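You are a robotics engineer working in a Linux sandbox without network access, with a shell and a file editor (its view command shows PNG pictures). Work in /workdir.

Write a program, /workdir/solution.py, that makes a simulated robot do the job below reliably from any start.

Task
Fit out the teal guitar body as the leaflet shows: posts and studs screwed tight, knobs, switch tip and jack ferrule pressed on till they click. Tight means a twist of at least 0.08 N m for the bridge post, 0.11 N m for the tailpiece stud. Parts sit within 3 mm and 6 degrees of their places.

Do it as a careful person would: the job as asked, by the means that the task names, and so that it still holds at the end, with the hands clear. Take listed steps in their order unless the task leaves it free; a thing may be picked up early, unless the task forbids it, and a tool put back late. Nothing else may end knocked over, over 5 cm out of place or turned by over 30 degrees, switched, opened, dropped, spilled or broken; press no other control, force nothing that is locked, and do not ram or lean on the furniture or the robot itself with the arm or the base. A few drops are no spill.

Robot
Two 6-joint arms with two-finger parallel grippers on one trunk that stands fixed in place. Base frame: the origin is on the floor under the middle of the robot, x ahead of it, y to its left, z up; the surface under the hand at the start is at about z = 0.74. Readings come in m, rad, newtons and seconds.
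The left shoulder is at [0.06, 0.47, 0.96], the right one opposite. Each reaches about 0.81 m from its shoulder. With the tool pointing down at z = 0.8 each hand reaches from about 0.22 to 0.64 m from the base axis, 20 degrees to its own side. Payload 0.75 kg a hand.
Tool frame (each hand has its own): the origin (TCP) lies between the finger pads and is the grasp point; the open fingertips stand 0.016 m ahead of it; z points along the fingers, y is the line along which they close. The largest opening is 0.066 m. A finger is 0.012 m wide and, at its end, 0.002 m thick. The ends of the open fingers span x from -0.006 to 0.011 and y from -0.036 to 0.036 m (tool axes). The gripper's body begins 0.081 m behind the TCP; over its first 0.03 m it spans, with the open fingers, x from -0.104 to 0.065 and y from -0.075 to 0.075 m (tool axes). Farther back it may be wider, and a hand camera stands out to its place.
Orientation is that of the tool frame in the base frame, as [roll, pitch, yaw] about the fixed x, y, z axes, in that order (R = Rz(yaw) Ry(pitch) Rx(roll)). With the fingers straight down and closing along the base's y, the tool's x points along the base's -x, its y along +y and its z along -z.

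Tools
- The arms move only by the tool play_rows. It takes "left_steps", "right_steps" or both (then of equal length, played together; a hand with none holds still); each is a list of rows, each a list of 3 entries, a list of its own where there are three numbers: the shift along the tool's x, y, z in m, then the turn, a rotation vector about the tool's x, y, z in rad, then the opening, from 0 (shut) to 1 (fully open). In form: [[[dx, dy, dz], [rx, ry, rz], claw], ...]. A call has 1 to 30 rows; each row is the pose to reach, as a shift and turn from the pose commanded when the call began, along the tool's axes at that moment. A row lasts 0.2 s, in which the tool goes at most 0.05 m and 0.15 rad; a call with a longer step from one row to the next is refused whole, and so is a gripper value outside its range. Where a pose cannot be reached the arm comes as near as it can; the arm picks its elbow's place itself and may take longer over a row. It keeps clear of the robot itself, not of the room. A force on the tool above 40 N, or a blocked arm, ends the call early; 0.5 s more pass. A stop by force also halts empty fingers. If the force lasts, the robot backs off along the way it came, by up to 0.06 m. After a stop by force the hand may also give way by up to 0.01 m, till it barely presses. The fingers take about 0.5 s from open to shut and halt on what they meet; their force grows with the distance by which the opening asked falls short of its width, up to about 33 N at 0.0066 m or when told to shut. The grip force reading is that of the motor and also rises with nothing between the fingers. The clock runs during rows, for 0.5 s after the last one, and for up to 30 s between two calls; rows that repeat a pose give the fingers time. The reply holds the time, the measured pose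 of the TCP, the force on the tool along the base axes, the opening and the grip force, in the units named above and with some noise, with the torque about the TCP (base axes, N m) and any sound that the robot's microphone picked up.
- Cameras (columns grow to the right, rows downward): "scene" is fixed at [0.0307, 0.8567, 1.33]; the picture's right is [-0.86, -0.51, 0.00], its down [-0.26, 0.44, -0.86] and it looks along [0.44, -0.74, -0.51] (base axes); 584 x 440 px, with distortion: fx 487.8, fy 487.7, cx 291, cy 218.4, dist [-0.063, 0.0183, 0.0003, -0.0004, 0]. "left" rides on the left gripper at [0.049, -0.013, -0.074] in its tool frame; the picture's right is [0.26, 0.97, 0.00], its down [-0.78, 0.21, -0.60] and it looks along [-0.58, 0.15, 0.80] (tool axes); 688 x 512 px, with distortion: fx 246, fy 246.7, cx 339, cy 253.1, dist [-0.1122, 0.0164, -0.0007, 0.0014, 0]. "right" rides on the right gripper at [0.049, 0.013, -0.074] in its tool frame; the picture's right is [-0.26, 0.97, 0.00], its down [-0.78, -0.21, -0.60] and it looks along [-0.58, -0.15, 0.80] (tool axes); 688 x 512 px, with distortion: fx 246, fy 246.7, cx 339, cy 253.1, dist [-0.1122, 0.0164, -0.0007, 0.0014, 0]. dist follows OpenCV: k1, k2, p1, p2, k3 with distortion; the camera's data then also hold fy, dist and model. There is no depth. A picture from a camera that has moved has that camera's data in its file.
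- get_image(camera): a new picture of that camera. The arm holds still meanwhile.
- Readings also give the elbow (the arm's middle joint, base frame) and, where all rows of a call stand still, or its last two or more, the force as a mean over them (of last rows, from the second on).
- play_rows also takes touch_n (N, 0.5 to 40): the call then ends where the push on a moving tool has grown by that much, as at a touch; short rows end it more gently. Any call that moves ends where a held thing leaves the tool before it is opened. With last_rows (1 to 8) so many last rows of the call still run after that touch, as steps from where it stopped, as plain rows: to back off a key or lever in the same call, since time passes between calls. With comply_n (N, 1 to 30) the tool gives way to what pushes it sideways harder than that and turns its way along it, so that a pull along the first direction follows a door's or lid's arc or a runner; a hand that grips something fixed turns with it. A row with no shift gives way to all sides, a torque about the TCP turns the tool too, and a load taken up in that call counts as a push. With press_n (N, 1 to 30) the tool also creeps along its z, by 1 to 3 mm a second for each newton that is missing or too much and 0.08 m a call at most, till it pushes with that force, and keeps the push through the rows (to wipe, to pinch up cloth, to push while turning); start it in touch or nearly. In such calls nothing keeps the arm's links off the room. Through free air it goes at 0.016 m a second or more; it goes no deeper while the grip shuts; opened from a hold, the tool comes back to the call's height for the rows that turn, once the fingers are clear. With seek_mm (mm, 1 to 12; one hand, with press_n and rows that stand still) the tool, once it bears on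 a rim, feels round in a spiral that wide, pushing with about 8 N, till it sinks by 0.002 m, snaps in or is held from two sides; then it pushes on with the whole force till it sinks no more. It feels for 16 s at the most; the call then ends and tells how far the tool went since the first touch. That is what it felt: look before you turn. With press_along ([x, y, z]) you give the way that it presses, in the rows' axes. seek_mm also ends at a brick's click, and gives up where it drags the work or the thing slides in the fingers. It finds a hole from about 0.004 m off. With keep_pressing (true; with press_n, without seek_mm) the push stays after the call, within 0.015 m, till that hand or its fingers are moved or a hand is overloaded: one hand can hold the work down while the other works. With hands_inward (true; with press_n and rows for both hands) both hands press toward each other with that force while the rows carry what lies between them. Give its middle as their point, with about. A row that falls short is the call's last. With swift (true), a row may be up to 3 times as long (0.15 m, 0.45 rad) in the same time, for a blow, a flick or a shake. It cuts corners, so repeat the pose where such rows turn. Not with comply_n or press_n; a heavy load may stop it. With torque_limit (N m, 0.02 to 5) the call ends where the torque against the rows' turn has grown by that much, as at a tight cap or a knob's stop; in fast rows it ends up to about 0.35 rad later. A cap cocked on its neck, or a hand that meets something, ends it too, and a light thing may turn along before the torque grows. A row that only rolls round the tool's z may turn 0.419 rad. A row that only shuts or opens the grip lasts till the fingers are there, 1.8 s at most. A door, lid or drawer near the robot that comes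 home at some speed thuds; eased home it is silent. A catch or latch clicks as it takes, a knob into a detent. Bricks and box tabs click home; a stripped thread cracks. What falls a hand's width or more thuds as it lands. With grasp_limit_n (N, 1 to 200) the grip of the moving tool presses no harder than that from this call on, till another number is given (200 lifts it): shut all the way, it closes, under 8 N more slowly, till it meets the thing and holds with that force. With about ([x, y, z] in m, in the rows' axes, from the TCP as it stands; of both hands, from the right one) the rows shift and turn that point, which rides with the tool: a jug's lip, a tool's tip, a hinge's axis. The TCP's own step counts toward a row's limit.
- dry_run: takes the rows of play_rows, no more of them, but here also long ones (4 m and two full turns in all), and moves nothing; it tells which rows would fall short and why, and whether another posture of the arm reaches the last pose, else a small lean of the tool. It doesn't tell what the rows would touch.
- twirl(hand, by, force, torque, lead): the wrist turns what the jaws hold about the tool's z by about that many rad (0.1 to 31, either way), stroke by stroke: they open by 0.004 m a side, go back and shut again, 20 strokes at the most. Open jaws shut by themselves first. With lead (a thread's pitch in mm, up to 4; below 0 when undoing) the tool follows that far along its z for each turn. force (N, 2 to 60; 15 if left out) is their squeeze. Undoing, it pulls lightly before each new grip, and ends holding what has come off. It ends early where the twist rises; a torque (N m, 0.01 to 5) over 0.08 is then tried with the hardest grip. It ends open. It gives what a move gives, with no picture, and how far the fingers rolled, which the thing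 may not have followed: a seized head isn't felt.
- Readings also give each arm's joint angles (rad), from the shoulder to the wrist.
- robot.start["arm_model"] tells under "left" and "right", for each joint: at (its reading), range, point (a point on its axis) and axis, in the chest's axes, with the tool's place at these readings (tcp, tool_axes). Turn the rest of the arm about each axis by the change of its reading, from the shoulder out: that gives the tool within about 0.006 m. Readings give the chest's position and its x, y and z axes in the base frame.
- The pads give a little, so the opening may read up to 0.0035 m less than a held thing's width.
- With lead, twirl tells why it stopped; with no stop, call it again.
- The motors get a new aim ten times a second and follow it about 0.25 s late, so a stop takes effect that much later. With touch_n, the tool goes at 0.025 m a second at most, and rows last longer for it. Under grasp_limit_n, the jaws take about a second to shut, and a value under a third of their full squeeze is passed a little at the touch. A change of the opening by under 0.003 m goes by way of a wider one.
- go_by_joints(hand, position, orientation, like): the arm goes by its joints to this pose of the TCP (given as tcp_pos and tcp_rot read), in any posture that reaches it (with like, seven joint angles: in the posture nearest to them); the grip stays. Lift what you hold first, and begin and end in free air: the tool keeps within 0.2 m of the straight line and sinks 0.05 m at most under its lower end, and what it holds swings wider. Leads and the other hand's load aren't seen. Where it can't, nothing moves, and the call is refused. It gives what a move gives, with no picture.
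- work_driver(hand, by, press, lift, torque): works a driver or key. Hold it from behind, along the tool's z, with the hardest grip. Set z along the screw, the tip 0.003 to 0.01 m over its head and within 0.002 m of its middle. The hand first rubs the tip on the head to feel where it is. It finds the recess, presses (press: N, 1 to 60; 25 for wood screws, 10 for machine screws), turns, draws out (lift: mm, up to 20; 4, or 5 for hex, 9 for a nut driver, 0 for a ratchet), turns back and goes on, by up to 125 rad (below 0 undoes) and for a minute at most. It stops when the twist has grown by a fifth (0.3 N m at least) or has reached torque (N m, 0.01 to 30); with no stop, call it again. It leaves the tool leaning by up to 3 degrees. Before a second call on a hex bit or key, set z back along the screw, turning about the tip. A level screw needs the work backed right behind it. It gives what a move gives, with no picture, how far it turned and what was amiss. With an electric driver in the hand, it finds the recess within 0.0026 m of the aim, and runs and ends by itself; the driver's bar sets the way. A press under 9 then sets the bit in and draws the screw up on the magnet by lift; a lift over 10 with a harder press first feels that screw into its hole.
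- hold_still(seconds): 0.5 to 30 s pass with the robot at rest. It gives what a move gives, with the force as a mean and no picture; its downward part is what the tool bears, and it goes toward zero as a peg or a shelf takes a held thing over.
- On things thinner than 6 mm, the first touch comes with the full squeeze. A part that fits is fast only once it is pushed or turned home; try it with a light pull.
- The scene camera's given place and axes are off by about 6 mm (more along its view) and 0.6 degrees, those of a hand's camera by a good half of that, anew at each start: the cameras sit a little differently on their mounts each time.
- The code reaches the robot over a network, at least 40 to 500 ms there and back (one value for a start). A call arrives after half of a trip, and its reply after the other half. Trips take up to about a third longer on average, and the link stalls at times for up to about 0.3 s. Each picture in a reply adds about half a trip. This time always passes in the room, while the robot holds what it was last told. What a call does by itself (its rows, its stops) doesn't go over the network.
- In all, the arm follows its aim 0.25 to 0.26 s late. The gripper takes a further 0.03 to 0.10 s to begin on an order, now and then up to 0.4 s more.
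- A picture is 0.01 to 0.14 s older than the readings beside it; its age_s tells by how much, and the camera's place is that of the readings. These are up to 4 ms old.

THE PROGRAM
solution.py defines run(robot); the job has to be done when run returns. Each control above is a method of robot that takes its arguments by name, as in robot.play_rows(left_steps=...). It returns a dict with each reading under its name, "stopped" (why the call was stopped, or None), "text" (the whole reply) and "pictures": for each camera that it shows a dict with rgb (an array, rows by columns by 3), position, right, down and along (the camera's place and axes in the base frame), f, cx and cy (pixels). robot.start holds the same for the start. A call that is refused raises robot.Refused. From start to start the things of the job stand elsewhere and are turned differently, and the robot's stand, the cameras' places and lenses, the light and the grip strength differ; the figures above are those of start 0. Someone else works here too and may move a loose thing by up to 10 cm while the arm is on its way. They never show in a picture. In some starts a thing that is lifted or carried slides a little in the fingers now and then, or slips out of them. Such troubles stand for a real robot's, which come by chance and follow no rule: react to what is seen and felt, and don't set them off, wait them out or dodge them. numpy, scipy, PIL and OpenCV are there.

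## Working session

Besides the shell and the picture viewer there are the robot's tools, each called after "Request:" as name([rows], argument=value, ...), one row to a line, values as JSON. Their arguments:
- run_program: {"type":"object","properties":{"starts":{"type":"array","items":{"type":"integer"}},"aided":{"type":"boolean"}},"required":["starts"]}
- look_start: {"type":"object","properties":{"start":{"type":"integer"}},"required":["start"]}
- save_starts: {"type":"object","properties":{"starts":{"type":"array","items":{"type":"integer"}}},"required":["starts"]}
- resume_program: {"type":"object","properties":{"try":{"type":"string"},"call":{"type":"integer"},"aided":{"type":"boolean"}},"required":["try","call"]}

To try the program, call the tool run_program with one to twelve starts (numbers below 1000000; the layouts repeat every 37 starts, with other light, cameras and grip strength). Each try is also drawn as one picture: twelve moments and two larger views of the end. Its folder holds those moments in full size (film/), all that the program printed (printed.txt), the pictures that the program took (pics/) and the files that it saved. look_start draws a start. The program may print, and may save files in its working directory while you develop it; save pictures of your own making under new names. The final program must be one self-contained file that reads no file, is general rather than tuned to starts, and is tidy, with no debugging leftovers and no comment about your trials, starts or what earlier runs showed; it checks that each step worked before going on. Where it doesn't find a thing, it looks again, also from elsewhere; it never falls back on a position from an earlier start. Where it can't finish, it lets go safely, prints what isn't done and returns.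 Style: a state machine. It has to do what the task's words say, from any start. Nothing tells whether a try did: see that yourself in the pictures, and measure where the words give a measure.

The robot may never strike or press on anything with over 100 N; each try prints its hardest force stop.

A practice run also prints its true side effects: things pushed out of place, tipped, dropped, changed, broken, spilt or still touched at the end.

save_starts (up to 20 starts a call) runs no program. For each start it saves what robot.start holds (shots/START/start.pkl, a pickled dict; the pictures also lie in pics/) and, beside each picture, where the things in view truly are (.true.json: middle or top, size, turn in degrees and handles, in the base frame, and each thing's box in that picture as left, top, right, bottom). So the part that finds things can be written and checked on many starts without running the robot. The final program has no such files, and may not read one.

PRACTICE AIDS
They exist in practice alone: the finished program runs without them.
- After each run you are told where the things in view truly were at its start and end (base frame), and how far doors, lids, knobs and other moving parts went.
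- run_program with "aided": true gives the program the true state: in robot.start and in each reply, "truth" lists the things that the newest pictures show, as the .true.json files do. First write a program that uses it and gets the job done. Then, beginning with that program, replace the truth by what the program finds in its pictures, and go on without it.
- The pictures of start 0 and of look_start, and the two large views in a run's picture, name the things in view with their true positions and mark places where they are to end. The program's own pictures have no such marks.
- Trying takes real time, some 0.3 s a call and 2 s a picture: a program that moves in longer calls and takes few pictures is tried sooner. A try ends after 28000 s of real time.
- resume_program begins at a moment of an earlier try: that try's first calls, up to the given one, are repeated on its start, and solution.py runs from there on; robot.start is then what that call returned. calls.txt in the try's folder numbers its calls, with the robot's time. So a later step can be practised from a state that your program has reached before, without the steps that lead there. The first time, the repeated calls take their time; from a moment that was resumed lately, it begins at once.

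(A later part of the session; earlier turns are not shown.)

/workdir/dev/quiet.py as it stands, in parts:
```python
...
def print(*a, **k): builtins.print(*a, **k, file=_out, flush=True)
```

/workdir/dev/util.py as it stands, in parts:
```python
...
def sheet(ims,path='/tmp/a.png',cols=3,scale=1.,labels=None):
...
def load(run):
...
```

```bash
cd /workdir/dev; cat src/e_arm.py devlog.py x0.py quiet.py
```

```text
# ---------------------------------------------------------------- the arms

DOWN = np.diag([-1.0, 1, -1])


class Arm:
    """Moves one hand through true poses and takes its pictures."""

    def __init__(self, robot, readings, calibration, name):
        self.robot, self.readings, self.calibration, self.name = robot, readings, calibration, name
        self.side = 1 if name == "left" else -1
        shoulder = np.add(readings["chest position"], readings["arm_model"][name]["point"][1])
        self.linkage = Linkage(shoulder.round(3))
        self.command, self.opening = self.read(), FULL_GAP
        self.mount = inverse(self.read()) @ camera_of(readings["pictures"][name])

    def reading(self, what):
        return np.array(self.readings[f"{self.name}_{what}"], float)

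    def read(self):
        return frame(self.reading("tcp_pos"), Rotation.from_euler("xyz", self.reading("tcp_rot")).as_matrix())

    @property
    def pose(self):
        return self.calibration.true_pose(self, self.read())

    @property
    def gap(self):
        return float(self.reading("finger_gap"))

    def joints(self, pose=None):
        """The joint angles as they read now, or as they would read at a true pose."""
        return self.linkage.joints(self.read() if pose is None else self.calibration.read_pose(self, pose))

    def call(self, control, **arguments):
        reply = getattr(self.robot, control)(**arguments)
        self.readings.update(reply)
        return reply

    def look(self):
        shot, pose = Shot(self.robot.get_image(camera=self.name)["pictures"][self.name]), self.pose
        shot.camera = pose @ self.mount
        blank_fingers(shot, pose, self.gap)
        return shot

    def lags(self, q):
        """By how much an aim must lead each joint: against its weight, and against its friction."""
        tool, points, _ = self.linkage.chain(q)
        reach, forearm = norm((points[3] + tool[:3, 3] - 2 * points[0])[:2]) / 2, norm((points[3] - points[2])[:2])
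        return (np.array([0, -0.04 * reach, -0.03 * forearm, 0, 0, 0]),
                np.array([0.0015, 0.003 + 0.021 * reach, 0.005, 0.002, 0.002, 0.002]))

    def play(self, commands, **options):
        origin, rows = inverse(self.command), []
        for command in commands:
            step = origin @ command
            rows.append([step[:3, 3].tolist(), rot_vector(step[:3, :3]).tolist(), self.opening / FULL_GAP])
        reply = self.call("play_rows", **{f"{self.name}_steps": rows}, **options)
        self.command = self.read() if reply["stopped"] else commands[-1]
        return reply

    def slide(self, command, step=30 * MM, **options):
        """Leads the command along a straight line."""
        start, twist = self.command, twist_between(self.command, command)
        count = min(30, int(max(norm(twist[:3]) / step, norm(twist[3:]) / 0.13)) + 1)
        return self.play([twisted(start, twist * (k + 1) / count) for k in range(count)], **options)

    def move(self, pose, step=30 * MM, **options):
        """Goes straight to a pose, aiming past it by what the joints will lag."""
        goal, now = self.joints(pose), self.joints()
        (weight, friction), way = self.lags(goal), goal - now
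        lead = self.linkage.joints(self.command) - now - self.lags(now)[0]
        far = np.clip(abs(way) / 0.05, 0, 1)
        lead = np.sign(way) * ((1 - far) * np.maximum(np.sign(way) * lead, 0.7 * friction) + far * friction)
        aim = np.where(abs(way) > self.DEAD, goal + weight + lead, self.linkage.joints(self.command))
        return self.slide(self.linkage.tool(aim), step, **options)

    DEAD = np.array([0.5, 1.5, 1.5, 1, 1, 2]) * 1e-3

    STIFFNESS = np.array([600, 290, 280, 250, 110, 35.0])

    def aim(self, pose, push=0.0):
        """The command with which the hand sinks to a pose and bears down there with a force."""
        q = self.joints(pose)
        weight, friction = self.lags(q)
        return self.linkage.tool(q + weight + friction * np.eye(6)[1] - push * self.linkage.jacobian(q)[2] / self.STIFFNESS)

    def miss(self, pose, point=(0, 0, FINGERTIP)):
        """The twist that is left from the tool to a pose, taken at a point of the tool."""
        return twist_between(self.pose @ frame(point), pose @ frame(point))

    def settle(self, pose, level=0.6 * MM, height=1 * MM, point=(0, 0, FINGERTIP), tries=6):
        for _ in range(tries):
            miss = self.miss(pose, point)
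            if norm(miss[:2]) < level and abs(miss[2]) < height and norm(miss[3:]) < 0.015:
                return True
            self.move(pose, 10 * MM)
        return False

    def swing(self, pose):
        """Goes by the joints, through free air."""
        goal = self.joints(pose)
        weight, friction = self.lags(goal)
        q = goal + weight + friction * np.sign(goal - self.joints())
        command, s = self.linkage.tool(q), -self.side
        reply = self.call("go_by_joints", hand=self.name, position=command[:3, 3].tolist(),
                          orientation=Rotation.from_matrix(command[:3, :3]).as_euler("xyz").tolist(),
                          like=[s * q[0], q[1], 0.0, q[2], s * q[3], q[4], s * q[5]])
        self.command = self.read() if reply["stopped"] else command
        return reply

    def grip(self, opening, **options):
        self.opening = float(np.clip(opening, 0, FULL_GAP))
        return self.play([self.command], **options)

    def reaches(self, pose):
        """Whether a pose as read lies well within the joints' ranges and off the wrist's singularity."""
        q = self.linkage.joints(pose)
        return (0.15 < self.linkage.stretch(pose) < 0.598 and abs(q[3]) < 2.6 and 0.3 < q[4] < 2.1
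                and abs(q[5]) < 2.85)


def camera_of(picture):
    left, _, right = np.linalg.svd(np.array([picture["right"], picture["down"], picture["along"]], float).T)
    return frame(picture["position"], left @ right)


# ---------------------------------------------------------------- room for the hands

class Relief:
    """The height of everything on the table, as a raster, and widened by several margins."""

    LOW, CELL, SIZE = np.array([0.0, -0.9]), 1.5 * MM, (700, 1200)
    MARGINS = ((1, 30.0), (2, 1.5), (4, 0.4), (7, 0.15))    # cells, and the cost of coming that near

    def __init__(self):
        self.heights = np.full(self.SIZE, TABLE, np.float32)
        self.layers = []

    def cells(self, points):
        return ((points[..., :2] - self.LOW) / self.CELL)[..., ::-1]

    def add(self, points, convex=True):
        """Raises the area within the points to the highest of them."""
        outline, area = self.cells(points).round().astype(np.int32), np.zeros(self.SIZE, np.float32)
        cv2.fillPoly(area, [cv2.convexHull(outline) if convex else outline], float(points[:, 2].max()))
        self.heights = np.maximum(self.heights, area)

    def add_shape(self, shape, pose):
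        for solid in shape.solids():
            self.add(apply(pose, solid))

    def cost(self, points):
        if not self.layers:
            self.layers = [cv2.dilate(self.heights, cv2.getStructuringElement(cv2.MORPH_ELLIPSE, (2 * n + 1,) * 2))
                           for n, _ in self.MARGINS]
        columns, rows = np.clip(self.cells(points).round().astype(int), 0, np.array(self.SIZE[::-1]) - 1).T
        depths = [(layer[rows, columns] - points[:, 2]).max() for layer in self.layers]
        return sum(cost * np.clip(depth / (2 * MM), 0, 1) for depth, (_, cost) in zip(depths, self.MARGINS))


def hand_points(opening):
    """Points on the lower side of a hand, in the tool's frame."""
    corners = np.array([[(4.9, 0, 16), (-4.9, 0, 16), (-4.9, 2, 16), (4.9, 2, 16)],
                        [(21, 4.5, -38), (-24.5, 5.3, -38), (-18, 26, -38), (21, 26, -38)]], float)
    corners = np.concatenate([corners + share * (np.roll(corners, 1, 1) - corners) for share in (0, 0.33, 0.67)], 1)
    finger = np.concatenate([corners[0] + share * (corners[1] - corners[0]) for share in np.linspace(0, 1, 7) ** 1.5])
    finger = finger * MM + (FINGER_OFFSET, opening / 2, 0)
    housing = [(x, y, -72) for x in (-108, -70, -35, 0, 35) for y in (-78, -40, 0, 40, 78) if x > -50 or abs(y) < 50]
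    housing += [(68, y, -64) for y in (-35, 0, 35)]
    return np.r_[finger, finger * (1, -1, 1), np.array(housing) * MM]




# ---- development hooks
import pickle, time, traceback
np.set_printoptions(linewidth=200, suppress=True, precision=2)
class Log:
    def __init__(s, robot): s.r = robot; s.L = []; s.Refused = robot.Refused; s.start = robot.start; s.last = robot.start; s.tag = ''; s.npic = 0
    def __getattr__(s, n):
        def f(**k):
            t = time.time(); r = getattr(s.r, n)(**k)
            rr = dict(r, pictures={a: {c: d for c, d in b.items() if c != 'rgb'} for a, b in r.get('pictures', {}).items()})
            s.L.append(dict(name=n, args=k, reply=rr, wall=time.time() - t, tag=s.tag, before={a: b for a, b in s.last.items() if a not in ('pictures', 'text', 'arm_model')}, notes=[]))
            if 'left_tcp_pos' in r: s.last = r
            else: s.npic += 1
            extra = [l for l in r['text'].split('\n') if not l.startswith(('left_', 'right_', 'chest', 'time', 'left joints allow', 'right joints allow', 'stops so far')) and l.strip() and n != 'get_image' and 'truth' not in l]
            if extra: print('   #%d %s:' % (len(s.L), n), ' / '.join(extra)[:400])
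            return r
        return f
    def note(s, **k): s.L[-1]['notes'].append(k)
    def save(s): pickle.dump(s.L, open('log.pkl', 'wb'))
def run(robot):
    global LOG
    LOG = Log(robot); t = time.time()
    try: main(LOG)
    except Exception: print(traceback.format_exc()[-1500:])
    finally: LOG.save(); print('calls', len(LOG.L), 'pics', LOG.npic, 'sim', LOG.last['time'], 'wall', round(time.time() - t), 'cpu', round(time.process_time()))
_look = Arm.look
def look(self):
    shot = _look(self); shot.n = len(LOG.L); LOG.note(camera=shot.camera, T=self.pose, gap=self.gap, body=self.calibration.body()); return shot
Arm.look = look
_move = Arm.move
def move(self, pose, *a, **k):
    q0 = self.joints(); c0 = self.linkage.joints(self.command); r = _move(self, pose, *a, **k)
    LOG.note(q0=q0, c0=c0, goal=self.joints(pose), q=self.joints(), c=self.linkage.joints(self.command), miss=self.miss(pose)); return r
Arm.move = move
def above(p, yaw, arm, tilt=0.):
    head = np.arctan2(*(np.array(p) - arm.linkage.shoulder)[1::-1])
    return frame(p, rot_z(head) @ rot_y(-tilt) @ rot_z(yaw - head) @ DOWN)
class X:
    def __init__(s, robot):
        s.robot = robot; s.rd = dict(robot.start); s.cal = Calibration(frame((.47, .08, FACE), rot_z(-np.pi / 2)))
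        s.L, s.R = s.arms = [Arm(robot, s.rd, s.cal, n) for n in ('left', 'right')]; s.parts = []
        for a in s.arms: s.park(a)
    def park(s, a): a.swing(above((.32, .38 * a.side, .94), -.26 * a.side, a))
    def setup(s, a, kinds):
        sd = a.side
        a.swing(above((.5, .4 * sd, .92), -.26 * sd, a))
        S = Shot(s.robot.get_image(camera=a.name)['pictures'][a.name]); S.camera = a.mount
        f = fit_shape([S], finger_shape(a.gap), np.eye(4), looseness(5, .22), (30, 20, 12, 7, 4, 2, 1.5), a.mount[:3, 3]); a.mount = inverse(f.pose) @ a.mount; print('mount', f.support)
        a.swing(above((.36, .03 + .11 * sd, .98), -.26 * sd, a)); S = a.look(); f = search_body(S, s.cal.body(), a.pose[:3, 3]); print('body', f.support)
        s.cal.learn(a, a.read(), inverse(a.pose) @ f.pose, f.information)
        y = np.clip((s.cal.body()[1, 3] - .05 + .08 * sd) * sd, .05, .3) * sd
        for p, yaw, t in (((.44, y, .93), -1.5 * sd, 0), ((.42, y, .9), .6 * sd, 0)):
            a.swing(above(p, yaw, a, t)); s.see_body(a, a.look(), (9, 6, 4, 3, 2, 1.5))
        Ss = []
        for x, t in ((.32, 0), (.44, 0), (.56, 0), (.65, .35)):
            a.swing(above((x, .36 * sd, .94), -.26 * sd, a, t)); S = a.look(); s.see_body(a, S); Ss.append(S)
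        patch = Patch((.22, 0), (.82, .72)) if sd > 0 else Patch((.22, -.66), (.82, 0))
        for S in Ss: cv2.fillPoly(S.free, [S.project(apply(s.cal.body(), BODY.rim * MM)).clip(-3000, 3000).astype(np.int32)], 0)
        for k, n in kinds:
            F = [fit_shape(Ss, k.shape, c.pose, looseness((3, 3, .7), (.3, .3, 3)), (3, 2, 1.5)) for c in spot(Ss, patch, k, k.shelf, n + 5)]
            F = [f for f in F if all(apart(f.pose, p[1]) > .015 for p in s.parts)]
            for f in sorted(F, key=lambda f: -f.support)[:n]: s.parts.append([k, f.pose]); print(k.name, f.pose[:3, 3] / MM, round(f.support, 2))
    def see_body(s, a, S, reaches=(4, 2.5, 1.5, 1.5), hide=()):
        free = S.free.copy(); T = a.pose
        for sh, P in [(p[0].shape, p[1]) for p in s.parts if p[1][2, 3] > .76] + list(hide): blank(S, apply(P, sh.corners))
        f = fit_shape([S], BODY, s.cal.body(), np.linalg.inv(25 * s.cal.doubt(a, a.read())), reaches, T[:3, 3]); S.free = free
        if f.support > .6 and f.length > 200:
            d = (apply(s.cal.body() @ inverse(f.pose), T[:3, 3]) - T[:3, 3]) / MM
            s.cal.learn(a, a.read(), inverse(T) @ f.pose, f.information); S.camera = a.pose @ a.mount
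            print('  body %.2f %d' % (f.support, f.length), d, s.cal.state[:4] * [1e3, 1e3, 1e3, 57.3])
    def relief(s, skip=None):
        r = Relief(); B = s.cal.body(); r.add(apply(B, BODY.rim * MM), False); r.add_shape(BODY, B)
        for p in s.parts:
            if p is not skip: r.add_shape(p[0].shape, p[1])
        return r
    def options(s, a, kind, pose, relief):
        g = kind.grips[0]; out = []; pts = hand_points((g.width + 12) * MM); E = inverse(frame(pose[:3, 3], DOWN))
        for yaw in np.arange(0, 6.28, np.pi if kind.period else np.pi / 8):
            for pitch in np.radians([0, 4, -4, 8, -8, 12, -12, 16, -16, 22, -22, 28, -28]):
                G = frame(np.array(g.point) * MM, rot_z(g.heading + yaw) @ rot_y(pitch) @ DOWN) @ frame((0 if kind in (POST, STUD) else -3 * MM, 0, -FINGERTIP))
                T = pose @ G
                if a.linkage.stretch(T) < .62 and a.reaches(s.cal.read_pose(a, T)): out.append((abs(pitch) * 10 + relief.cost(apply(T, pts) + UP * .002) + .1 * abs(a.joints(T)[5]), G, pitch))
        return sorted(out, key=lambda o: o[0])
    def travel(s, a, T, z=.86):
        P = a.pose
        if P[2, 3] < z - .01: a.move(shifted(P, UP * (z - P[2, 3])))
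        a.swing(s.lifted(a, T, max(0, z - T[2, 3])))
    def lifted(s, a, T, dz):
        T = shifted(T, UP * dz); v = (a.linkage.shoulder - T[:3, 3]) * (1, 1, 0)
        return shifted(T, v / norm(v) * max(0, a.linkage.stretch(s.cal.read_pose(a, T)) - .6) * 1.1)
    def refit(s, a, p, S, loose=(4, 4, .5), tilt=.3):
        f = fit_shape([S], p[0].shape, p[1], looseness(loose, (tilt, tilt, 4)), (6, 4, 2.5, 1.5, 1.5))
        print('  refit #%d %.2f' % (S.n, f.support), (f.pose - p[1])[:3, 3] / MM, 'tilt %.1f' % np.degrees(tilt_of(f.pose))); p[1] = f.pose; LOG.note(kind=p[0].name, pose=f.pose); return f
    def pick(s, a, p, seat=None, force=200):
        k = p[0]; print('PICK', k.name, a.name, len(LOG.L))
        O = s.options(a, k, p[1], s.relief(p))
        if seat is not None:
            O2 = s.options(a, k, seat, s.relief(p)); print('  seat', O2[0][0], O2[0][2]); O = [o for o in O if o[2] == O2[0][2]]
        c, G, pitch = O[0]; print('  cost', c, pitch)
        a.opening = min(FULL_GAP, (k.grips[0].width + 24) * MM); s.travel(a, p[1] @ G)
        a.move(shifted(p[1] @ G, UP * (k.height - k.grips[0].point[2] * MM + .012))); s.refit(a, p, a.look())
        p[1] = frame(p[1][:3, 3], rot_z(yaw_of(p[1]))); a.opening = (k.grips[0].width + 12) * MM
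        a.move(shifted(p[1] @ G, UP * .004), .01); n = len(LOG.L); ok = a.settle(p[1] @ G); print('  settled', ok, len(LOG.L) - n, a.miss(p[1] @ G) * 1000)
        hold = inverse(a.pose) @ p[1]; r = a.grip(0, grasp_limit_n=force); print('  gap', a.gap * 1000, a.reading('grip_force'), a.miss(p[1] @ G) * 1000)
        a.move(shifted(a.pose, UP * .03), .01); hold[1, 3] = 0
        return s.inhand(a, k, hold, a.look())
    def inhand(s, a, k, hold, S):
        T = a.pose; f = fit_shape([S], k.shape, T @ hold, looseness((2, .5, 2), (4, 6, 2), T[:3, :3]), (6, 4, 2.5, 1.5, 1.5), apply(T, np.array([0, 0, .012])))
        h = inverse(T) @ f.pose; print('  inhand #%d %.2f' % (S.n, f.support), twist_between(hold, h) * ([1e3] * 3 + [57.3] * 3), 'gap', a.gap * 1000); LOG.note(kind=k.name, pose=f.pose); return h
    def target(s, a, p, hold, seat):
        k = p[0]; rel = s.relief(p); pts = hand_points(a.gap + .008); O = []
        for yaw in np.arange(0, 6.28, k.period or np.pi / 8):
            Z = frame(axes=rot_z(yaw)); T = seat @ Z @ inverse(hold); R = s.cal.read_pose(a, T)
            O.append((100 * (not a.reaches(R)) + 200 * max(0, a.linkage.stretch(R) - .59) + rel.cost(apply(T, pts) + UP * .002) + .1 * abs(a.joints(T)[5]), Z))
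        c, Z = min(O, key=lambda o: o[0]); print('  target cost', c); return Z
    def show(s, a, tag, hold, seat):
        e = twist_between(s.cal.body() @ seat, a.pose @ hold)
        print('  %s #%d' % (tag, len(LOG.L)), e * ([1e3] * 3 + [57.3] * 3), 'F', a.reading('contact_force'), 'lag', (a.linkage.joints(a.command) - a.joints()) * 1000 // 1, 'gap %.1f' % (a.gap * 1000)); return e
    def hover(s, a, p, hold, seat, entry):
        seat = seat @ s.target(a, p, hold, s.cal.body() @ seat); goal = lambda dz: shifted(s.cal.body() @ seat @ inverse(hold), UP * dz * MM)
        s.travel(a, goal(entry + 20)); a.move(goal(entry + 8)); S = a.look(); s.cal.loosen_body(.001); s.see_body(a, S, hide=[(p[0].shape, a.pose @ hold)]); hold = s.inhand(a, p[0], hold, S)
        n = len(LOG.L); ok = a.settle(goal(entry + 3), .4 * MM, 1.5 * MM, hold[:3, 3]); s.show(a, 'hover %s %d' % (ok, len(LOG.L) - n), hold, seat)
        return hold, seat
    def down(s, a, dz, **k):
        return a.slide(shifted(a.command, -UP * dz * MM), 4 * MM, **k)
    def release(s, a, p, hold, seat):
        p[1] = a.pose @ hold; a.grip(a.gap + .01); s.show(a, 'open', hold, seat); a.move(shifted(a.pose, UP * .03), .01); S = a.look(); s.cal.loosen_body(.002); s.see_body(a, S)
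        s.refit(a, p, S, (2, 2, 3), 4); print('  RESULT', twist_between(s.cal.body() @ seat, p[1]) * ([1e3] * 3 + [57.3] * 3))
    def nearest(s, a, k): return sorted((p for p in s.parts if p[0] is k and p[1][2, 3] < .76), key=lambda p: norm(p[1][:3, 3] - a.linkage.shoulder))[0]
def at(xy, z=0): return frame(np.array([*xy, z]) * MM)
def wiggle(s, a, hold, seat, entry, depth=3., verbose=False):
    goal = lambda dz: shifted(s.cal.body() @ seat @ inverse(hold), UP * dz * MM)
    off = np.zeros(6); pt = hold[:3, 3]; t0 = s.rd['time']; o = []
    err = lambda: -a.miss(goal(entry), pt)
    for dz in (5, 2):
        a.slide(a.aim(twisted(goal(entry + dz), off)), 4 * MM); off += .55 * a.miss(goal(entry + dz), pt) * (1, 1, 1, 0, 0, 1); o.append(err()[:3] / MM)
    for n in range(8):
        rho = min(.8 + .5 * n, 2.5) * MM; C = twisted(goal(entry), off); ang = np.arange(7) * 1.05 + n
        a.play([a.aim(shifted(C, (rho * np.cos(t) * (k < 6), rho * np.sin(t) * (k < 6), -(depth * min(1, (k + 1) / 5 + n)) * MM)), 1 + n * .5) for k, t in enumerate(ang)])
        e = err(); o.append(e[:3] / MM)
        if e[2] < -(depth - .8) * MM: break
        off -= .6 * e * (1, 1, 0, 0, 0, 1)
    print('  wiggle', n, '%.0fs' % (s.rd['time'] - t0), ' '.join('%.1f,%.1f,%.1f' % tuple(v) for v in o), 'F', a.reading('contact_force')); return off
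def seek(s, a, hold, seat, entry):
    goal = lambda dz: shifted(s.cal.body() @ seat @ inverse(hold), UP * dz * MM)
    off = np.zeros(6); pt = hold[:3, 3]; t0 = s.rd['time']
    for dz in (5, 2, .5):
        a.slide(a.aim(twisted(goal(entry + dz), off)), 4 * MM); off += .55 * a.miss(goal(entry + dz), pt) * (1, 1, 1, 0, 0, 1)
    e0 = -a.miss(goal(entry), pt)[:3] / MM
    a.play([a.command] * 5, press_n=4, seek_mm=3); print('  seek %.0fs' % (s.rd['time'] - t0), e0, -a.miss(goal(entry), pt)[:3] / MM, 'F', a.reading('contact_force')); a.command = a.read()
def trials(s, a, k, xy, entry, n=4, m=2):
    p = s.nearest(a, k); seat = at(xy); hold = s.pick(a, p, s.cal.body() @ seat); seat = seat @ s.target(a, p, hold, s.cal.body() @ seat)
    for i in range(n + m + 1):
        goal = lambda dz: shifted(s.cal.body() @ seat @ inverse(hold), UP * dz * MM)
        if i: a.move(shifted(a.pose, UP * .025), .006)
        s.travel(a, goal(entry + 20), .86 if i == 0 else .8); a.slide(a.aim(goal(entry + 8))); S = a.look(); s.cal.loosen_body(.001); s.see_body(a, S, hide=[(p[0].shape, a.pose @ hold)]); hold = s.inhand(a, p[0], hold, S)
        off = (seek if n <= i < n + m else wiggle)(s, a, hold, seat, entry)
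    return p, hold, seat, off
def push(s, a, hold, seat, off, z, forces):
    for f in forces: a.slide(a.aim(twisted(shifted(s.cal.body() @ seat @ inverse(hold), UP * z * MM), off), f), 4 * MM); s.show(a, 'push %d' % f, hold, seat)
import builtins
_out = open('out.txt', 'w')
def print(*a, **k): builtins.print(*a, **k, file=_out, flush=True)
```

View /workdir/start0/pics/000_scene.png

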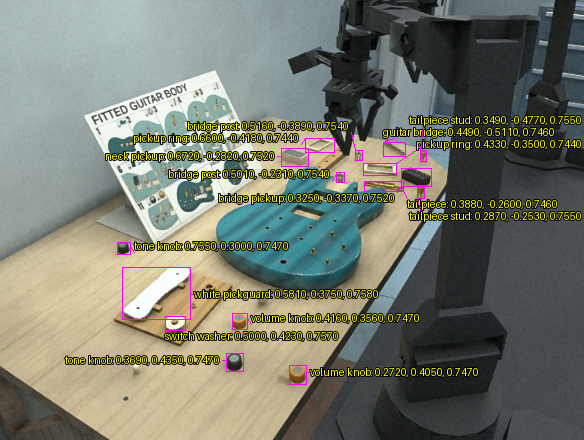

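```bash
cd /workdir; ls runs; ls runs/004*/ runs/004*/pics | head -30; cat runs/011_start5/out.txt | cut -c1-220 | head -120; cat dev/x3.py; cat dev/util.py dev/common.py dev/pv.py
```

```text
002_start1
003_start0
004_start0
005_start0
006_start0
006_start1
007_start0
007_start1
008_start1
008_start2
008_start3
008_start5
008_start6
008_start8
009_start1
009_start3
009_start5
010_start1
011_start1
011_start5
runs/004_start0/:
calls.txt
film
film.png
pics
printed.txt
solution.py

runs/004_start0/pics:
000_left.json
000_left.png
000_right.json
000_right.png
000_scene.json
000_scene.png
006_left.json
006_left.png
009_left.json
009_left.png
012_left.json
012_left.png
017_right.json
017_right.png
020_scene.json
020_scene.png
mount 0.9920390350223334
body 0.9249543122263985
  body 0.91 1221 [ 0.54 -2.61  0.45] [463.56 124.61 785.   -90.11]
  body 0.93 1115 [-0.08 -0.04 -0.16] [464.54 123.8  785.   -90.14]
  body 0.99 256 [0.99 0.12 2.06] [464.53 123.87 785.   -90.28]
silver pickup [ 721.91 -285.23  739.93] 0.65
silver pickup [ 445.79 -207.91  739.96] 0.57
pickup ring [ 576.23 -446.91  741.35] 0.76
pickup ring [ 467.82 -153.78  739.76] 0.52
bridge [ 341.41 -300.22  740.08] 0.86
tailpiece [ 324.65 -404.78  741.01] 0.73
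bridge post [ 286.52 -343.08  739.81] 0.89
bridge post [ 466.42 -305.69  740.36] 0.83
tailpiece stud [ 491.08 -241.48  740.63] 0.82
tailpiece stud [ 391.75 -314.55  740.38] 0.81
PICK silver pickup right 18
  seat 1.4892553320183746 -0.13962634015954636
  cost 1.4649869563368858 -0.13962634015954636
  refit #21 0.30 [-1.68  1.88  1.51] tilt 0.5
  settled False 6 [ 0.32 -0.09 -0.05  1.08 -1.08  1.1 ]
  gap 0.0 26.0 [-1.09 -1.2  -0.83 -4.88  1.7  -1.78]
  inhand #31 0.37 [ 2.4   1.68 -2.3  -0.69  3.64  0.33] gap 0.0
  target cost 0.09637811747599574
  body 0.94 1238 [-0.11 -0.14 -0.19] [464.01 124.56 784.99 -90.22]
  inhand #35 0.09 [ 0.64  0.36 -0.64 -1.7   0.67 -0.37] gap 0.0
  wiggle 0 4s -0.6,-1.2,1.9 -0.4,0.2,1.0 -1.2,-0.9,-4.9 F [ -9.5 -11.2  -0.3]
  body 0.96 1162 [ 0.01 -0.01 -0.06] [464.1  124.56 784.99 -90.21]
  inhand #42 0.29 [-0.3  -0.22  1.92 -2.8  -1.32  0.62] gap 0.0
  wiggle 0 4s -0.9,-0.9,5.0 2.3,3.6,18.1 -5.1,-6.6,-27.5 F [-3.2 -4.3 -1.6]
  body 0.92 1073 [-0.41 -0.41 -0.43] [463.73 125.72 784.99 -90.13]
  inhand #49 0.50 [ 1.87 -0.21 -8.04  1.57  0.53 -0.15] gap 0.0
  wiggle 0 5s -3.7,-3.6,-14.5 0.7,2.2,10.3 -3.1,-2.8,-16.7 F [11.  14.5 -3.8]
  body 0.95 1066 [ 0.34  0.12 -0.39] [463.15 125.98 784.99 -90.11]
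  inhand #56 0.30 [ 0.86 -0.05 -0.09 -2.95  1.07  0.13] gap 0.0
  wiggle 4 12s -2.4,-1.5,3.7 -2.3,-1.5,1.2 -2.3,-1.9,-1.4 -0.8,-1.5,-0.9 0.1,-0.8,3.6 -0.6,-1.4,0.3 -2.2,-2.4,-4.6 F [0.8 1.2 2.9]
  body 0.93 1011 [-0.39 -0.05  0.11] [463.38 126.1  784.99 -90.12]
  inhand #67 0.42 [-0.05  0.37 -1.63 -0.37 -0.8   0.26] gap 0.0
   #71 play_rows: the right tool went since the first touch: [0.0004, -0.005, -0.0311] / stopped in row 5 (right hand): it sank and bears again, or is held from two sides; the commanded pose is now the measured one
  seek 8s [-3.61 -4.83 -1.79] [  0.14  -8.53 -20.09] F [ 7.9 10.9  4.8]
  body 0.94 955 [0.54 0.1  2.67] [464.84 124.42 784.99 -90.34]
  inhand #75 0.25 [ 0.02  0.41 -1.94  1.19 -1.14 -0.45] gap 0.0
   #79 play_rows: the right tool went since the first touch: [-0.0022, -0.0045, -0.0167] / stopped in row 5 (right hand): it sank and bears again, or is held from two sides; the commanded pose is now the measured one
  seek 6s [ 1.    1.69 13.39] [-1.65 -3.6  -3.39] F [ 3.6  5.7 -3.4]
  body 0.95 1011 [-0.45 -0.17  0.1 ] [465.38 124.33 784.99 -90.3 ]
  inhand #83 0.36 [-1.82  0.43 -0.68 -0.62 -1.85 -0.36] gap 0.0
  wiggle 4 12s -7.7,-8.7,-7.2 -8.3,-10.3,-6.3 -5.2,-6.5,12.1 -4.4,-6.5,10.4 -5.3,-7.6,7.7 -3.4,-6.6,13.2 -7.9,-8.9,-4.8 F [4.9 5.8 0.8]
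  push 0 #91 [-5.58 -6.01 -4.46  0.31 -0.1   0.16] F [2.  2.4 2.1] lag [  -1.   78. -180.   -3.   88.  -13.] gap 0.0
  push 5 #92 [ -8.27  -8.9  -14.39  -0.46   0.57   0.31] F [-7.1 -7.8 -0.3] lag [  -1.   86. -203.   -3.  101.  -13.] gap 0.0
  push 0 #93 [-4.31 -3.93  1.21  0.81 -0.41  0.16] F [-1.6 -0.8  3. ] lag [  -1.   76. -158.   -4.   77.  -11.] gap 0.0
  open #94 [-4.75 -4.81 -0.37  0.59 -0.29  0.13] F [ -9.5 -12.8   2.5] lag [  -1.   76. -162.   -3.   78.  -12.] gap 10.1
  body 0.94 925 [0.16 0.07 0.76] [464.72 124.14 784.99 -90.21]
  refit #96 0.22 [-1.35  1.26  3.  ] tilt 3.9
  RESULT [-5.2  -2.48  4.21  3.83 -0.47 -0.01]
PICK pickup ring right 96
  seat 2.0393575961252917 -0.13962634015954636
  cost 33.521645069948256 -0.13962634015954636
  refit #100 0.28 [1.01 0.64 0.88] tilt 0.3
   #102 play_rows: stopped in row 1 (right hand): the force on the tool passed its limit at 40 N (the readings are from after the stop); the commanded pose is now the measured one
  settled False 6 [ -6.98 -10.18 -28.   -37.52  43.45  -7.38]
  gap 0.0 23.3 [-5.78  9.44 -4.71 -3.23 10.05 37.86]
  inhand #110 0.09 [-0.28  0.58  1.89 -0.2  -2.75  1.05] gap 0.0
  target cost 1.3722848430005932
  body 0.94 1156 [ 0.02  0.65 -0.54] [465.05 123.25 784.99 -90.34]
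  inhand #114 0.17 [-0.54  2.75  2.01 -4.37 -3.95  0.15] gap 0.0
  wiggle 1 6s -10.4,-10.9,0.3 -12.3,-13.6,-10.2 -9.4,-12.4,1.2 -9.5,-13.2,-2.7 F [-0.8 -0.1  1.9]
  body 0.93 1082 [-0.67 -0.78 -0.43] [467.23 122.77 784.99 -90.5 ]
  inhand #122 0.29 [-0.91  0.24 -2.97 -0.29 -2.74 -0.3 ] gap 0.0
  wiggle 0 4s -14.8,-16.2,2.3 -15.0,-18.5,-1.8 -14.6,-18.0,-7.7 F [-5.7 -6.1  1. ]
  body 0.94 918 [ 0.51  0.26 -0.18] [467.12 122.27 784.99 -90.53]
  inhand #129 0.11 [-0.85  0.57 -1.3  -1.55 -2.19 -1.6 ] gap 0.0
  wiggle 2 8s -20.4,-22.3,2.2 -20.5,-22.5,0.3 -19.3,-22.4,-1.2 -18.5,-22.1,-0.9 -18.8,-22.1,-4.7 F [-7.9 -8.3  4.7]
  inhand #138 0.08 [-0.79 -0.29  1.    0.15 -2.49 -0.77] gap 0.0
  wiggle 0 4s -25.4,-28.5,-1.3 -25.6,-28.5,-2.3 -25.5,-28.7,-10.3 F [2.  2.6 1.4]
  body 0.93 757 [-0.02  0.07 -0.08] [467.48 122.16 784.99 -90.64]
  inhand #145 0.11 [-0.81  0.85 -0.12 -2.54 -1.22 -2.47] gap 0.0
   #149 play_rows: the right tool went since the first touch: [0.0015, 0.0034, -0.0001]
  seek 22s [-33.39 -38.6   -9.34] [-34.37 -38.26 -36.99] F [-11.2 -12.1   7.7]
  body 0.95 668 [0.02 0.09 0.85] [467.51 121.72 784.99 -90.56]
  inhand #153 0.20 [ 1.15 -2.42  3.31  3.56 -0.1   1.37] gap 0.0
   #157 play_rows: the right tool went since the first touch: [0.012, -0.0146, -0.014] / stopped in row 5 (right hand): it sank and bears again, or is held from two sides; the commanded pose is now the measured one
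  seek 19s [-27.27 -30.52  -5.31] [-18.5  -47.91 -53.44] F [2.1 2.1 3.7]
  body 0.91 804 [-0.09 -0.31 -0.11] [467.27 122.15 784.99 -90.49]
  inhand #161 0.10 [ 0.85 -0.39  1.64  0.76  0.47  0.37] gap 0.0
  wiggle 0 4s -25.4,-27.6,-1.0 -25.0,-27.4,-1.2 -24.7,-26.9,-5.5 F [-4.5 -3.4  2.5]
  push 0 #165 [-23.56 -25.67   4.34   0.29  -0.43  -0.02] F [-3.3 -2.2  4.2] lag [ -3.  25. -51.   1.  17.  -2.] gap 0.0
  push 5 #166 [-26.07 -28.77 -10.72  -0.46   0.38   0.19] F [1.4 2.4 1.1] lag [  -2.   46. -121.    0.   60.    3.] gap 0.0
  push 0 #167 [-23.15 -25.65   3.13   0.39  -0.43   0.22] F [-4.8 -4.9  3.2] lag [ -2.  29. -65.   1.  27.   3.] gap 0.0
  open #168 [-22.71 -25.74   3.32   0.39  -0.49   0.15] F [-4.5 -5.7  3.3] lag [ -1.  26. -56.   1.  23.   2.] gap 10.1
  body 0.92 984 [-0.36 -0.43 -0.48] [468.11 122.1  784.99 -90.57]
  refit #170 0.12 [0.93 1.85 0.85] tilt 3.9
  RESULT [-22.88 -23.75   3.98   0.82   3.82   0.33]
mount 0.9789066567153608
body 0.9301361191338487
  body 0.91 1139 [-0.03  0.33 -0.21] [465.7  124.46 784.98 -90.36]
  body 0.92 1118 [-0.4   0.11 -0.21] [466.29 124.33 784.98 -90.42]
  body 0.94 708 [ 0.86 -0.3   0.22] [465.69 124.45 784.97 -90.35]
  body 0.98 312 [-0.02 -0.08  0.16] [465.68 124.56 784.98 -90.36]
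pickguard [593.02 426.98 759.08] 0.84
switch washer [520.19 484.64 757.3 ] 0.88
black knob [270.65 163.47 740.14] 0.91
black knob [303.07 399.36 740.23] 0.88
black knob [414.02 562.05 741.41] 0.85
black knob [438.2  514.48 741.12] 0.8
jack ferrule [432.15 325.44 740.98] 0.79
switch tip [349.08 426.   740.33] 0.53
PICK black knob left 188
  seat 0.01513264947751366 0.0
  cost 0.015715072392988336 0.0
  refit #191 0.78 [-0.37 -0.31  0.46] tilt 0.1
  settled True 1 [-0.01  0.19  0.03  2.07  0.78 -1.32]
  gap 21.8 33.2 [ 0.29  0.08  0.44  2.06  0.78 -1.32]
  inhand #196 0.77 [-0.07  0.08  0.07  0.38  1.56  0.11] gap 21.8
  target cost 0.014474757457265085
  body 0.90 746 [-0.58  0.26 -0.25] [466.22 124.21 784.98 -90.39]
  inhand #200 0.80 [ 0.29  0.04 -0.46 -0.35  0.17 -0.  ] gap 21.8
  wiggle 5 14s -0.2,-0.6,7.0 0.5,-0.5,2.8 1.7,-1.4,0.2 2.0,-1.5,0.3 1.9,-1.3,0.3 1.4,-0.8,0.2 -1.0,0.6,-2.2 -1.1,0.7,-4.3 F [ 2.3 -1.2  1. ]
  body 0.92 775 [ 1.72 -0.83  0.17] [464.79 125.27 784.98 -90.21]
  inhand #212 0.80 [-0.04  0.03  0.04 -0.07 -0.05  0.02] gap 21.8
  wiggle 0 4s 2.0,-0.6,6.1 0.7,-0.3,2.9 -0.8,0.5,-4.7 F [-0.7  1.3  3. ]
  body 0.90 745 [-0.08  0.14  0.04] [464.81 125.09 784.98 -90.24]
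def main(robot):
    s = X(robot); a = s.R
    s.setup(a, [(SILVER_PICKUP, 2), (RING, 2), (BRIDGE, 1), (TAILPIECE, 1), (POST, 2), (STUD, 2)])
    for k, entry, z in ((SILVER_PICKUP, 0, -15), (RING, 9.5, 0)):
        p, hold, seat, off = trials(s, a, k, CAVITIES[1], entry); push(s, a, hold, seat, off, z, (0, 5, 0)); s.release(a, p, hold, seat)
    a.grip(FULL_GAP); s.park(a); a = s.L
    s.setup(a, [(GUARD, 1), (WASHER, 1), (TONE_KNOB, 4), (FERRULE, 1), (TIP, 1)])
    for k, xy, entry, z in ((TONE_KNOB, TONE_POTS[0], 11.5, 1), (FERRULE, JACK_HOLE, 0, -11.5)):
        p, hold, seat, off = trials(s, a, k, xy, entry, 5, 0); push(s, a, hold, seat, off, z, (0, 5, 10, 15, 20, 0)); s.release(a, p, hold, seat)
import numpy as np, cv2, pickle, json
def K(p): return np.array([[p['f'],0,p['cx']],[0,p.get('fy',p['f']),p['cy']],[0,0,1.]])
def Rc(p): return np.stack([p['right'],p['down'],p['along']],1).astype(float)
def ray(p,uv):
    n=cv2.undistortPointsIter(np.array(uv,float).reshape(-1,1,2),K(p),np.array(p['dist'],float),None,None,(3,50,1e-9)).reshape(-1,2)
    return np.c_[n,np.ones(len(n))]@Rc(p).T
def onz(p,uv,z):
    d=ray(p,uv); c=np.array(p['position']); return c+d*((z-c[2])/d[:,2])[:,None]
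def sheet(ims,path='/tmp/a.png',cols=3,scale=1.,labels=None):
    out=[]
    for i,im in enumerate(ims):
        im=np.ascontiguousarray(cv2.resize(im,None,fx=scale,fy=scale,interpolation=cv2.INTER_CUBIC if scale>=1 else cv2.INTER_AREA))
        if im.ndim==2: im=cv2.cvtColor(im,cv2.COLOR_GRAY2RGB)
        if labels is not None:
            cv2.putText(im,str(labels[i]),(3,14),0,0.5,(0,0,0),3); cv2.putText(im,str(labels[i]),(3,14),0,0.5,(255,255,0),1)
        out.append(im)
    H=max(o.shape[0] for o in out); W=max(o.shape[1] for o in out)
    out=[np.pad(o,((0,H-o.shape[0]),(0,W-o.shape[1]),(0,0))) for o in out]
    while len(out)%cols: out.append(np.zeros_like(out[0]))
    cv2.imwrite(path,np.vstack([np.hstack(out[i:i+cols]) for i in range(0,len(out),cols)])[:,:,::-1])
import glob, os
def load(run):
    d=glob.glob('/workdir/runs/'+run)[0]
    L=pickle.load(open(d+'/log.pkl','rb'))
    fs=sorted((f for f in glob.glob(d+'/pics/*.png') if not os.path.basename(f).startswith('000_')),key=lambda f:int(os.path.basename(f).split('_')[0]))
    G=[l for l in L if l['name']=='get_image']; P=[]
    assert len(G)==len(fs),(len(G),len(fs))
    for l,f in zip(G,fs):
        P.append(dict(list(l['reply']['pictures'].values())[0],rgb=np.ascontiguousarray(cv2.imread(f)[:,:,::-1]),hand=l['args']['camera'],before=l['before'],tag=l['tag'],truth=l['reply'].get('truth'),file=f))
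    return L,P
import glob
from util import *
for f in sorted(glob.glob('/workdir/dev/src/*.py')): exec(compile(open(f).read(),f,'exec'))
np.set_printoptions(linewidth=200,suppress=True,precision=2)
def read_pose(r,h): return frame(r[h+'_tcp_pos'],Rotation.from_euler('xyz',r[h+'_tcp_rot']).as_matrix())
def draw(shot,items,scale=2,crop=None,mask=False):
    im=shot.rgb.copy()
    if mask: im[shot.free==0]=im[shot.free==0]//2+np.array([60,0,0],np.uint8)
    x0,y0=0,0
    if crop is not None:
        x0,y0,x1,y1=[int(v) for v in crop]; im=np.pad(im,((400,400),(400,400),(0,0)))[y0+400:y1+400,x0+400:x1+400]
    im=np.ascontiguousarray(cv2.resize(im,None,fx=scale,fy=scale,interpolation=cv2.INTER_CUBIC))
    for k,(shape,pose) in enumerate(items):
        for u,v in visible_edges(shot,shape,pose)[1]:
            cv2.circle(im,(int(round(((u-x0+.5)*scale-.5)*16)),int(round(((v-y0+.5)*scale-.5)*16))),10 if scale>1.5 else 4,[(255,0,0),(0,255,0),(255,0,255),(0,0,255)][k%4],-1,cv2.LINE_AA,4)
    return im
from cal1 import *
A=pickle.load(open('views.pkl','rb')); TR=pickle.load(open('truth.pkl','rb'))
def views(name,tilt=False,maxd=.3):
    c=[]
    for p in A:
        if p['before'][p['hand']+'_finger_gap']<.06: continue
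        for t in TR[p['st']].values():
            if t['name']==name and (t['tilt']>3)==tilt:
                cam=p['T']@p['mount']; loc=apply(inverse(cam),t['pose'][:3,3]); v=cam[:3,3]-t['pose'][:3,3]
                if loc[2]>0 and abs(loc[0]/loc[2])<1.2 and -1<loc[1]/loc[2]<.45 and norm(loc)<maxd: c.append((norm(loc),np.degrees(np.arcsin(v[2]/norm(v))),p,t))
    c.sort(key=lambda v:v[0]); return c
def ortho(S,P,z,hx,hy,k=6):
    y,x=np.meshgrid(np.arange(-hy*k,hy*k+1)/k,np.arange(-hx*k,hx*k+1)/k)
    im=sample(S.rgb,S.project(apply(P,np.stack([x,y,0*x+z],-1)*MM)),cv2.INTER_CUBIC).copy()
    im[(np.isclose(x%5,0)&np.isclose(y%5,0))]=(255,0,0); m=cv2.dilate((np.isclose(x%10,0)&np.isclose(y%10,0)).astype(np.uint8),np.ones((3,3)))>0; im[m]=(0,0,255)
    return im
if __name__=='__main__':
    ims=[]
    for name,z in (('guitar bridge',10),('tailpiece',5),('pickup ring',4),('neck pickup',25)):
        n=0
        for d,el,p,t in views(name):
            S=shot_of(p)
            if S.shows(S.project(apply(t['pose'],np.c_[rectangle(np.array(t['size'][:2])*1.1),np.zeros(4)]))).all() and (el>55 if n<2 else el<45):
                ims.append(ortho(S,t['pose'],z,28,56,4)); n+=1
                if n==3: break
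    sheet(ims,cols=3)
```

```bash
cd /workdir/dev; cat > /tmp/t.py <<'E'
import sys; sys.path.insert(0,'/workdir/dev')
from util import *
L,P=load('011_start5')
print([ (i,p['hand']) for i,p in enumerate(P)][:12])
sheet([P[i]['rgb'] for i in (4,5,6,7,8,1)],cols=3,scale=.8)
E
python3 /tmp/t.py; cat ../runs/011_start5/printed.txt | tail -5 | cut -c1-1500
```

```text
[(0, 'right'), (1, 'right'), (2, 'right'), (3, 'right'), (4, 'right'), (5, 'right'), (6, 'right'), (7, 'right'), (8, 'right'), (9, 'right'), (10, 'right'), (11, 'right')]
```

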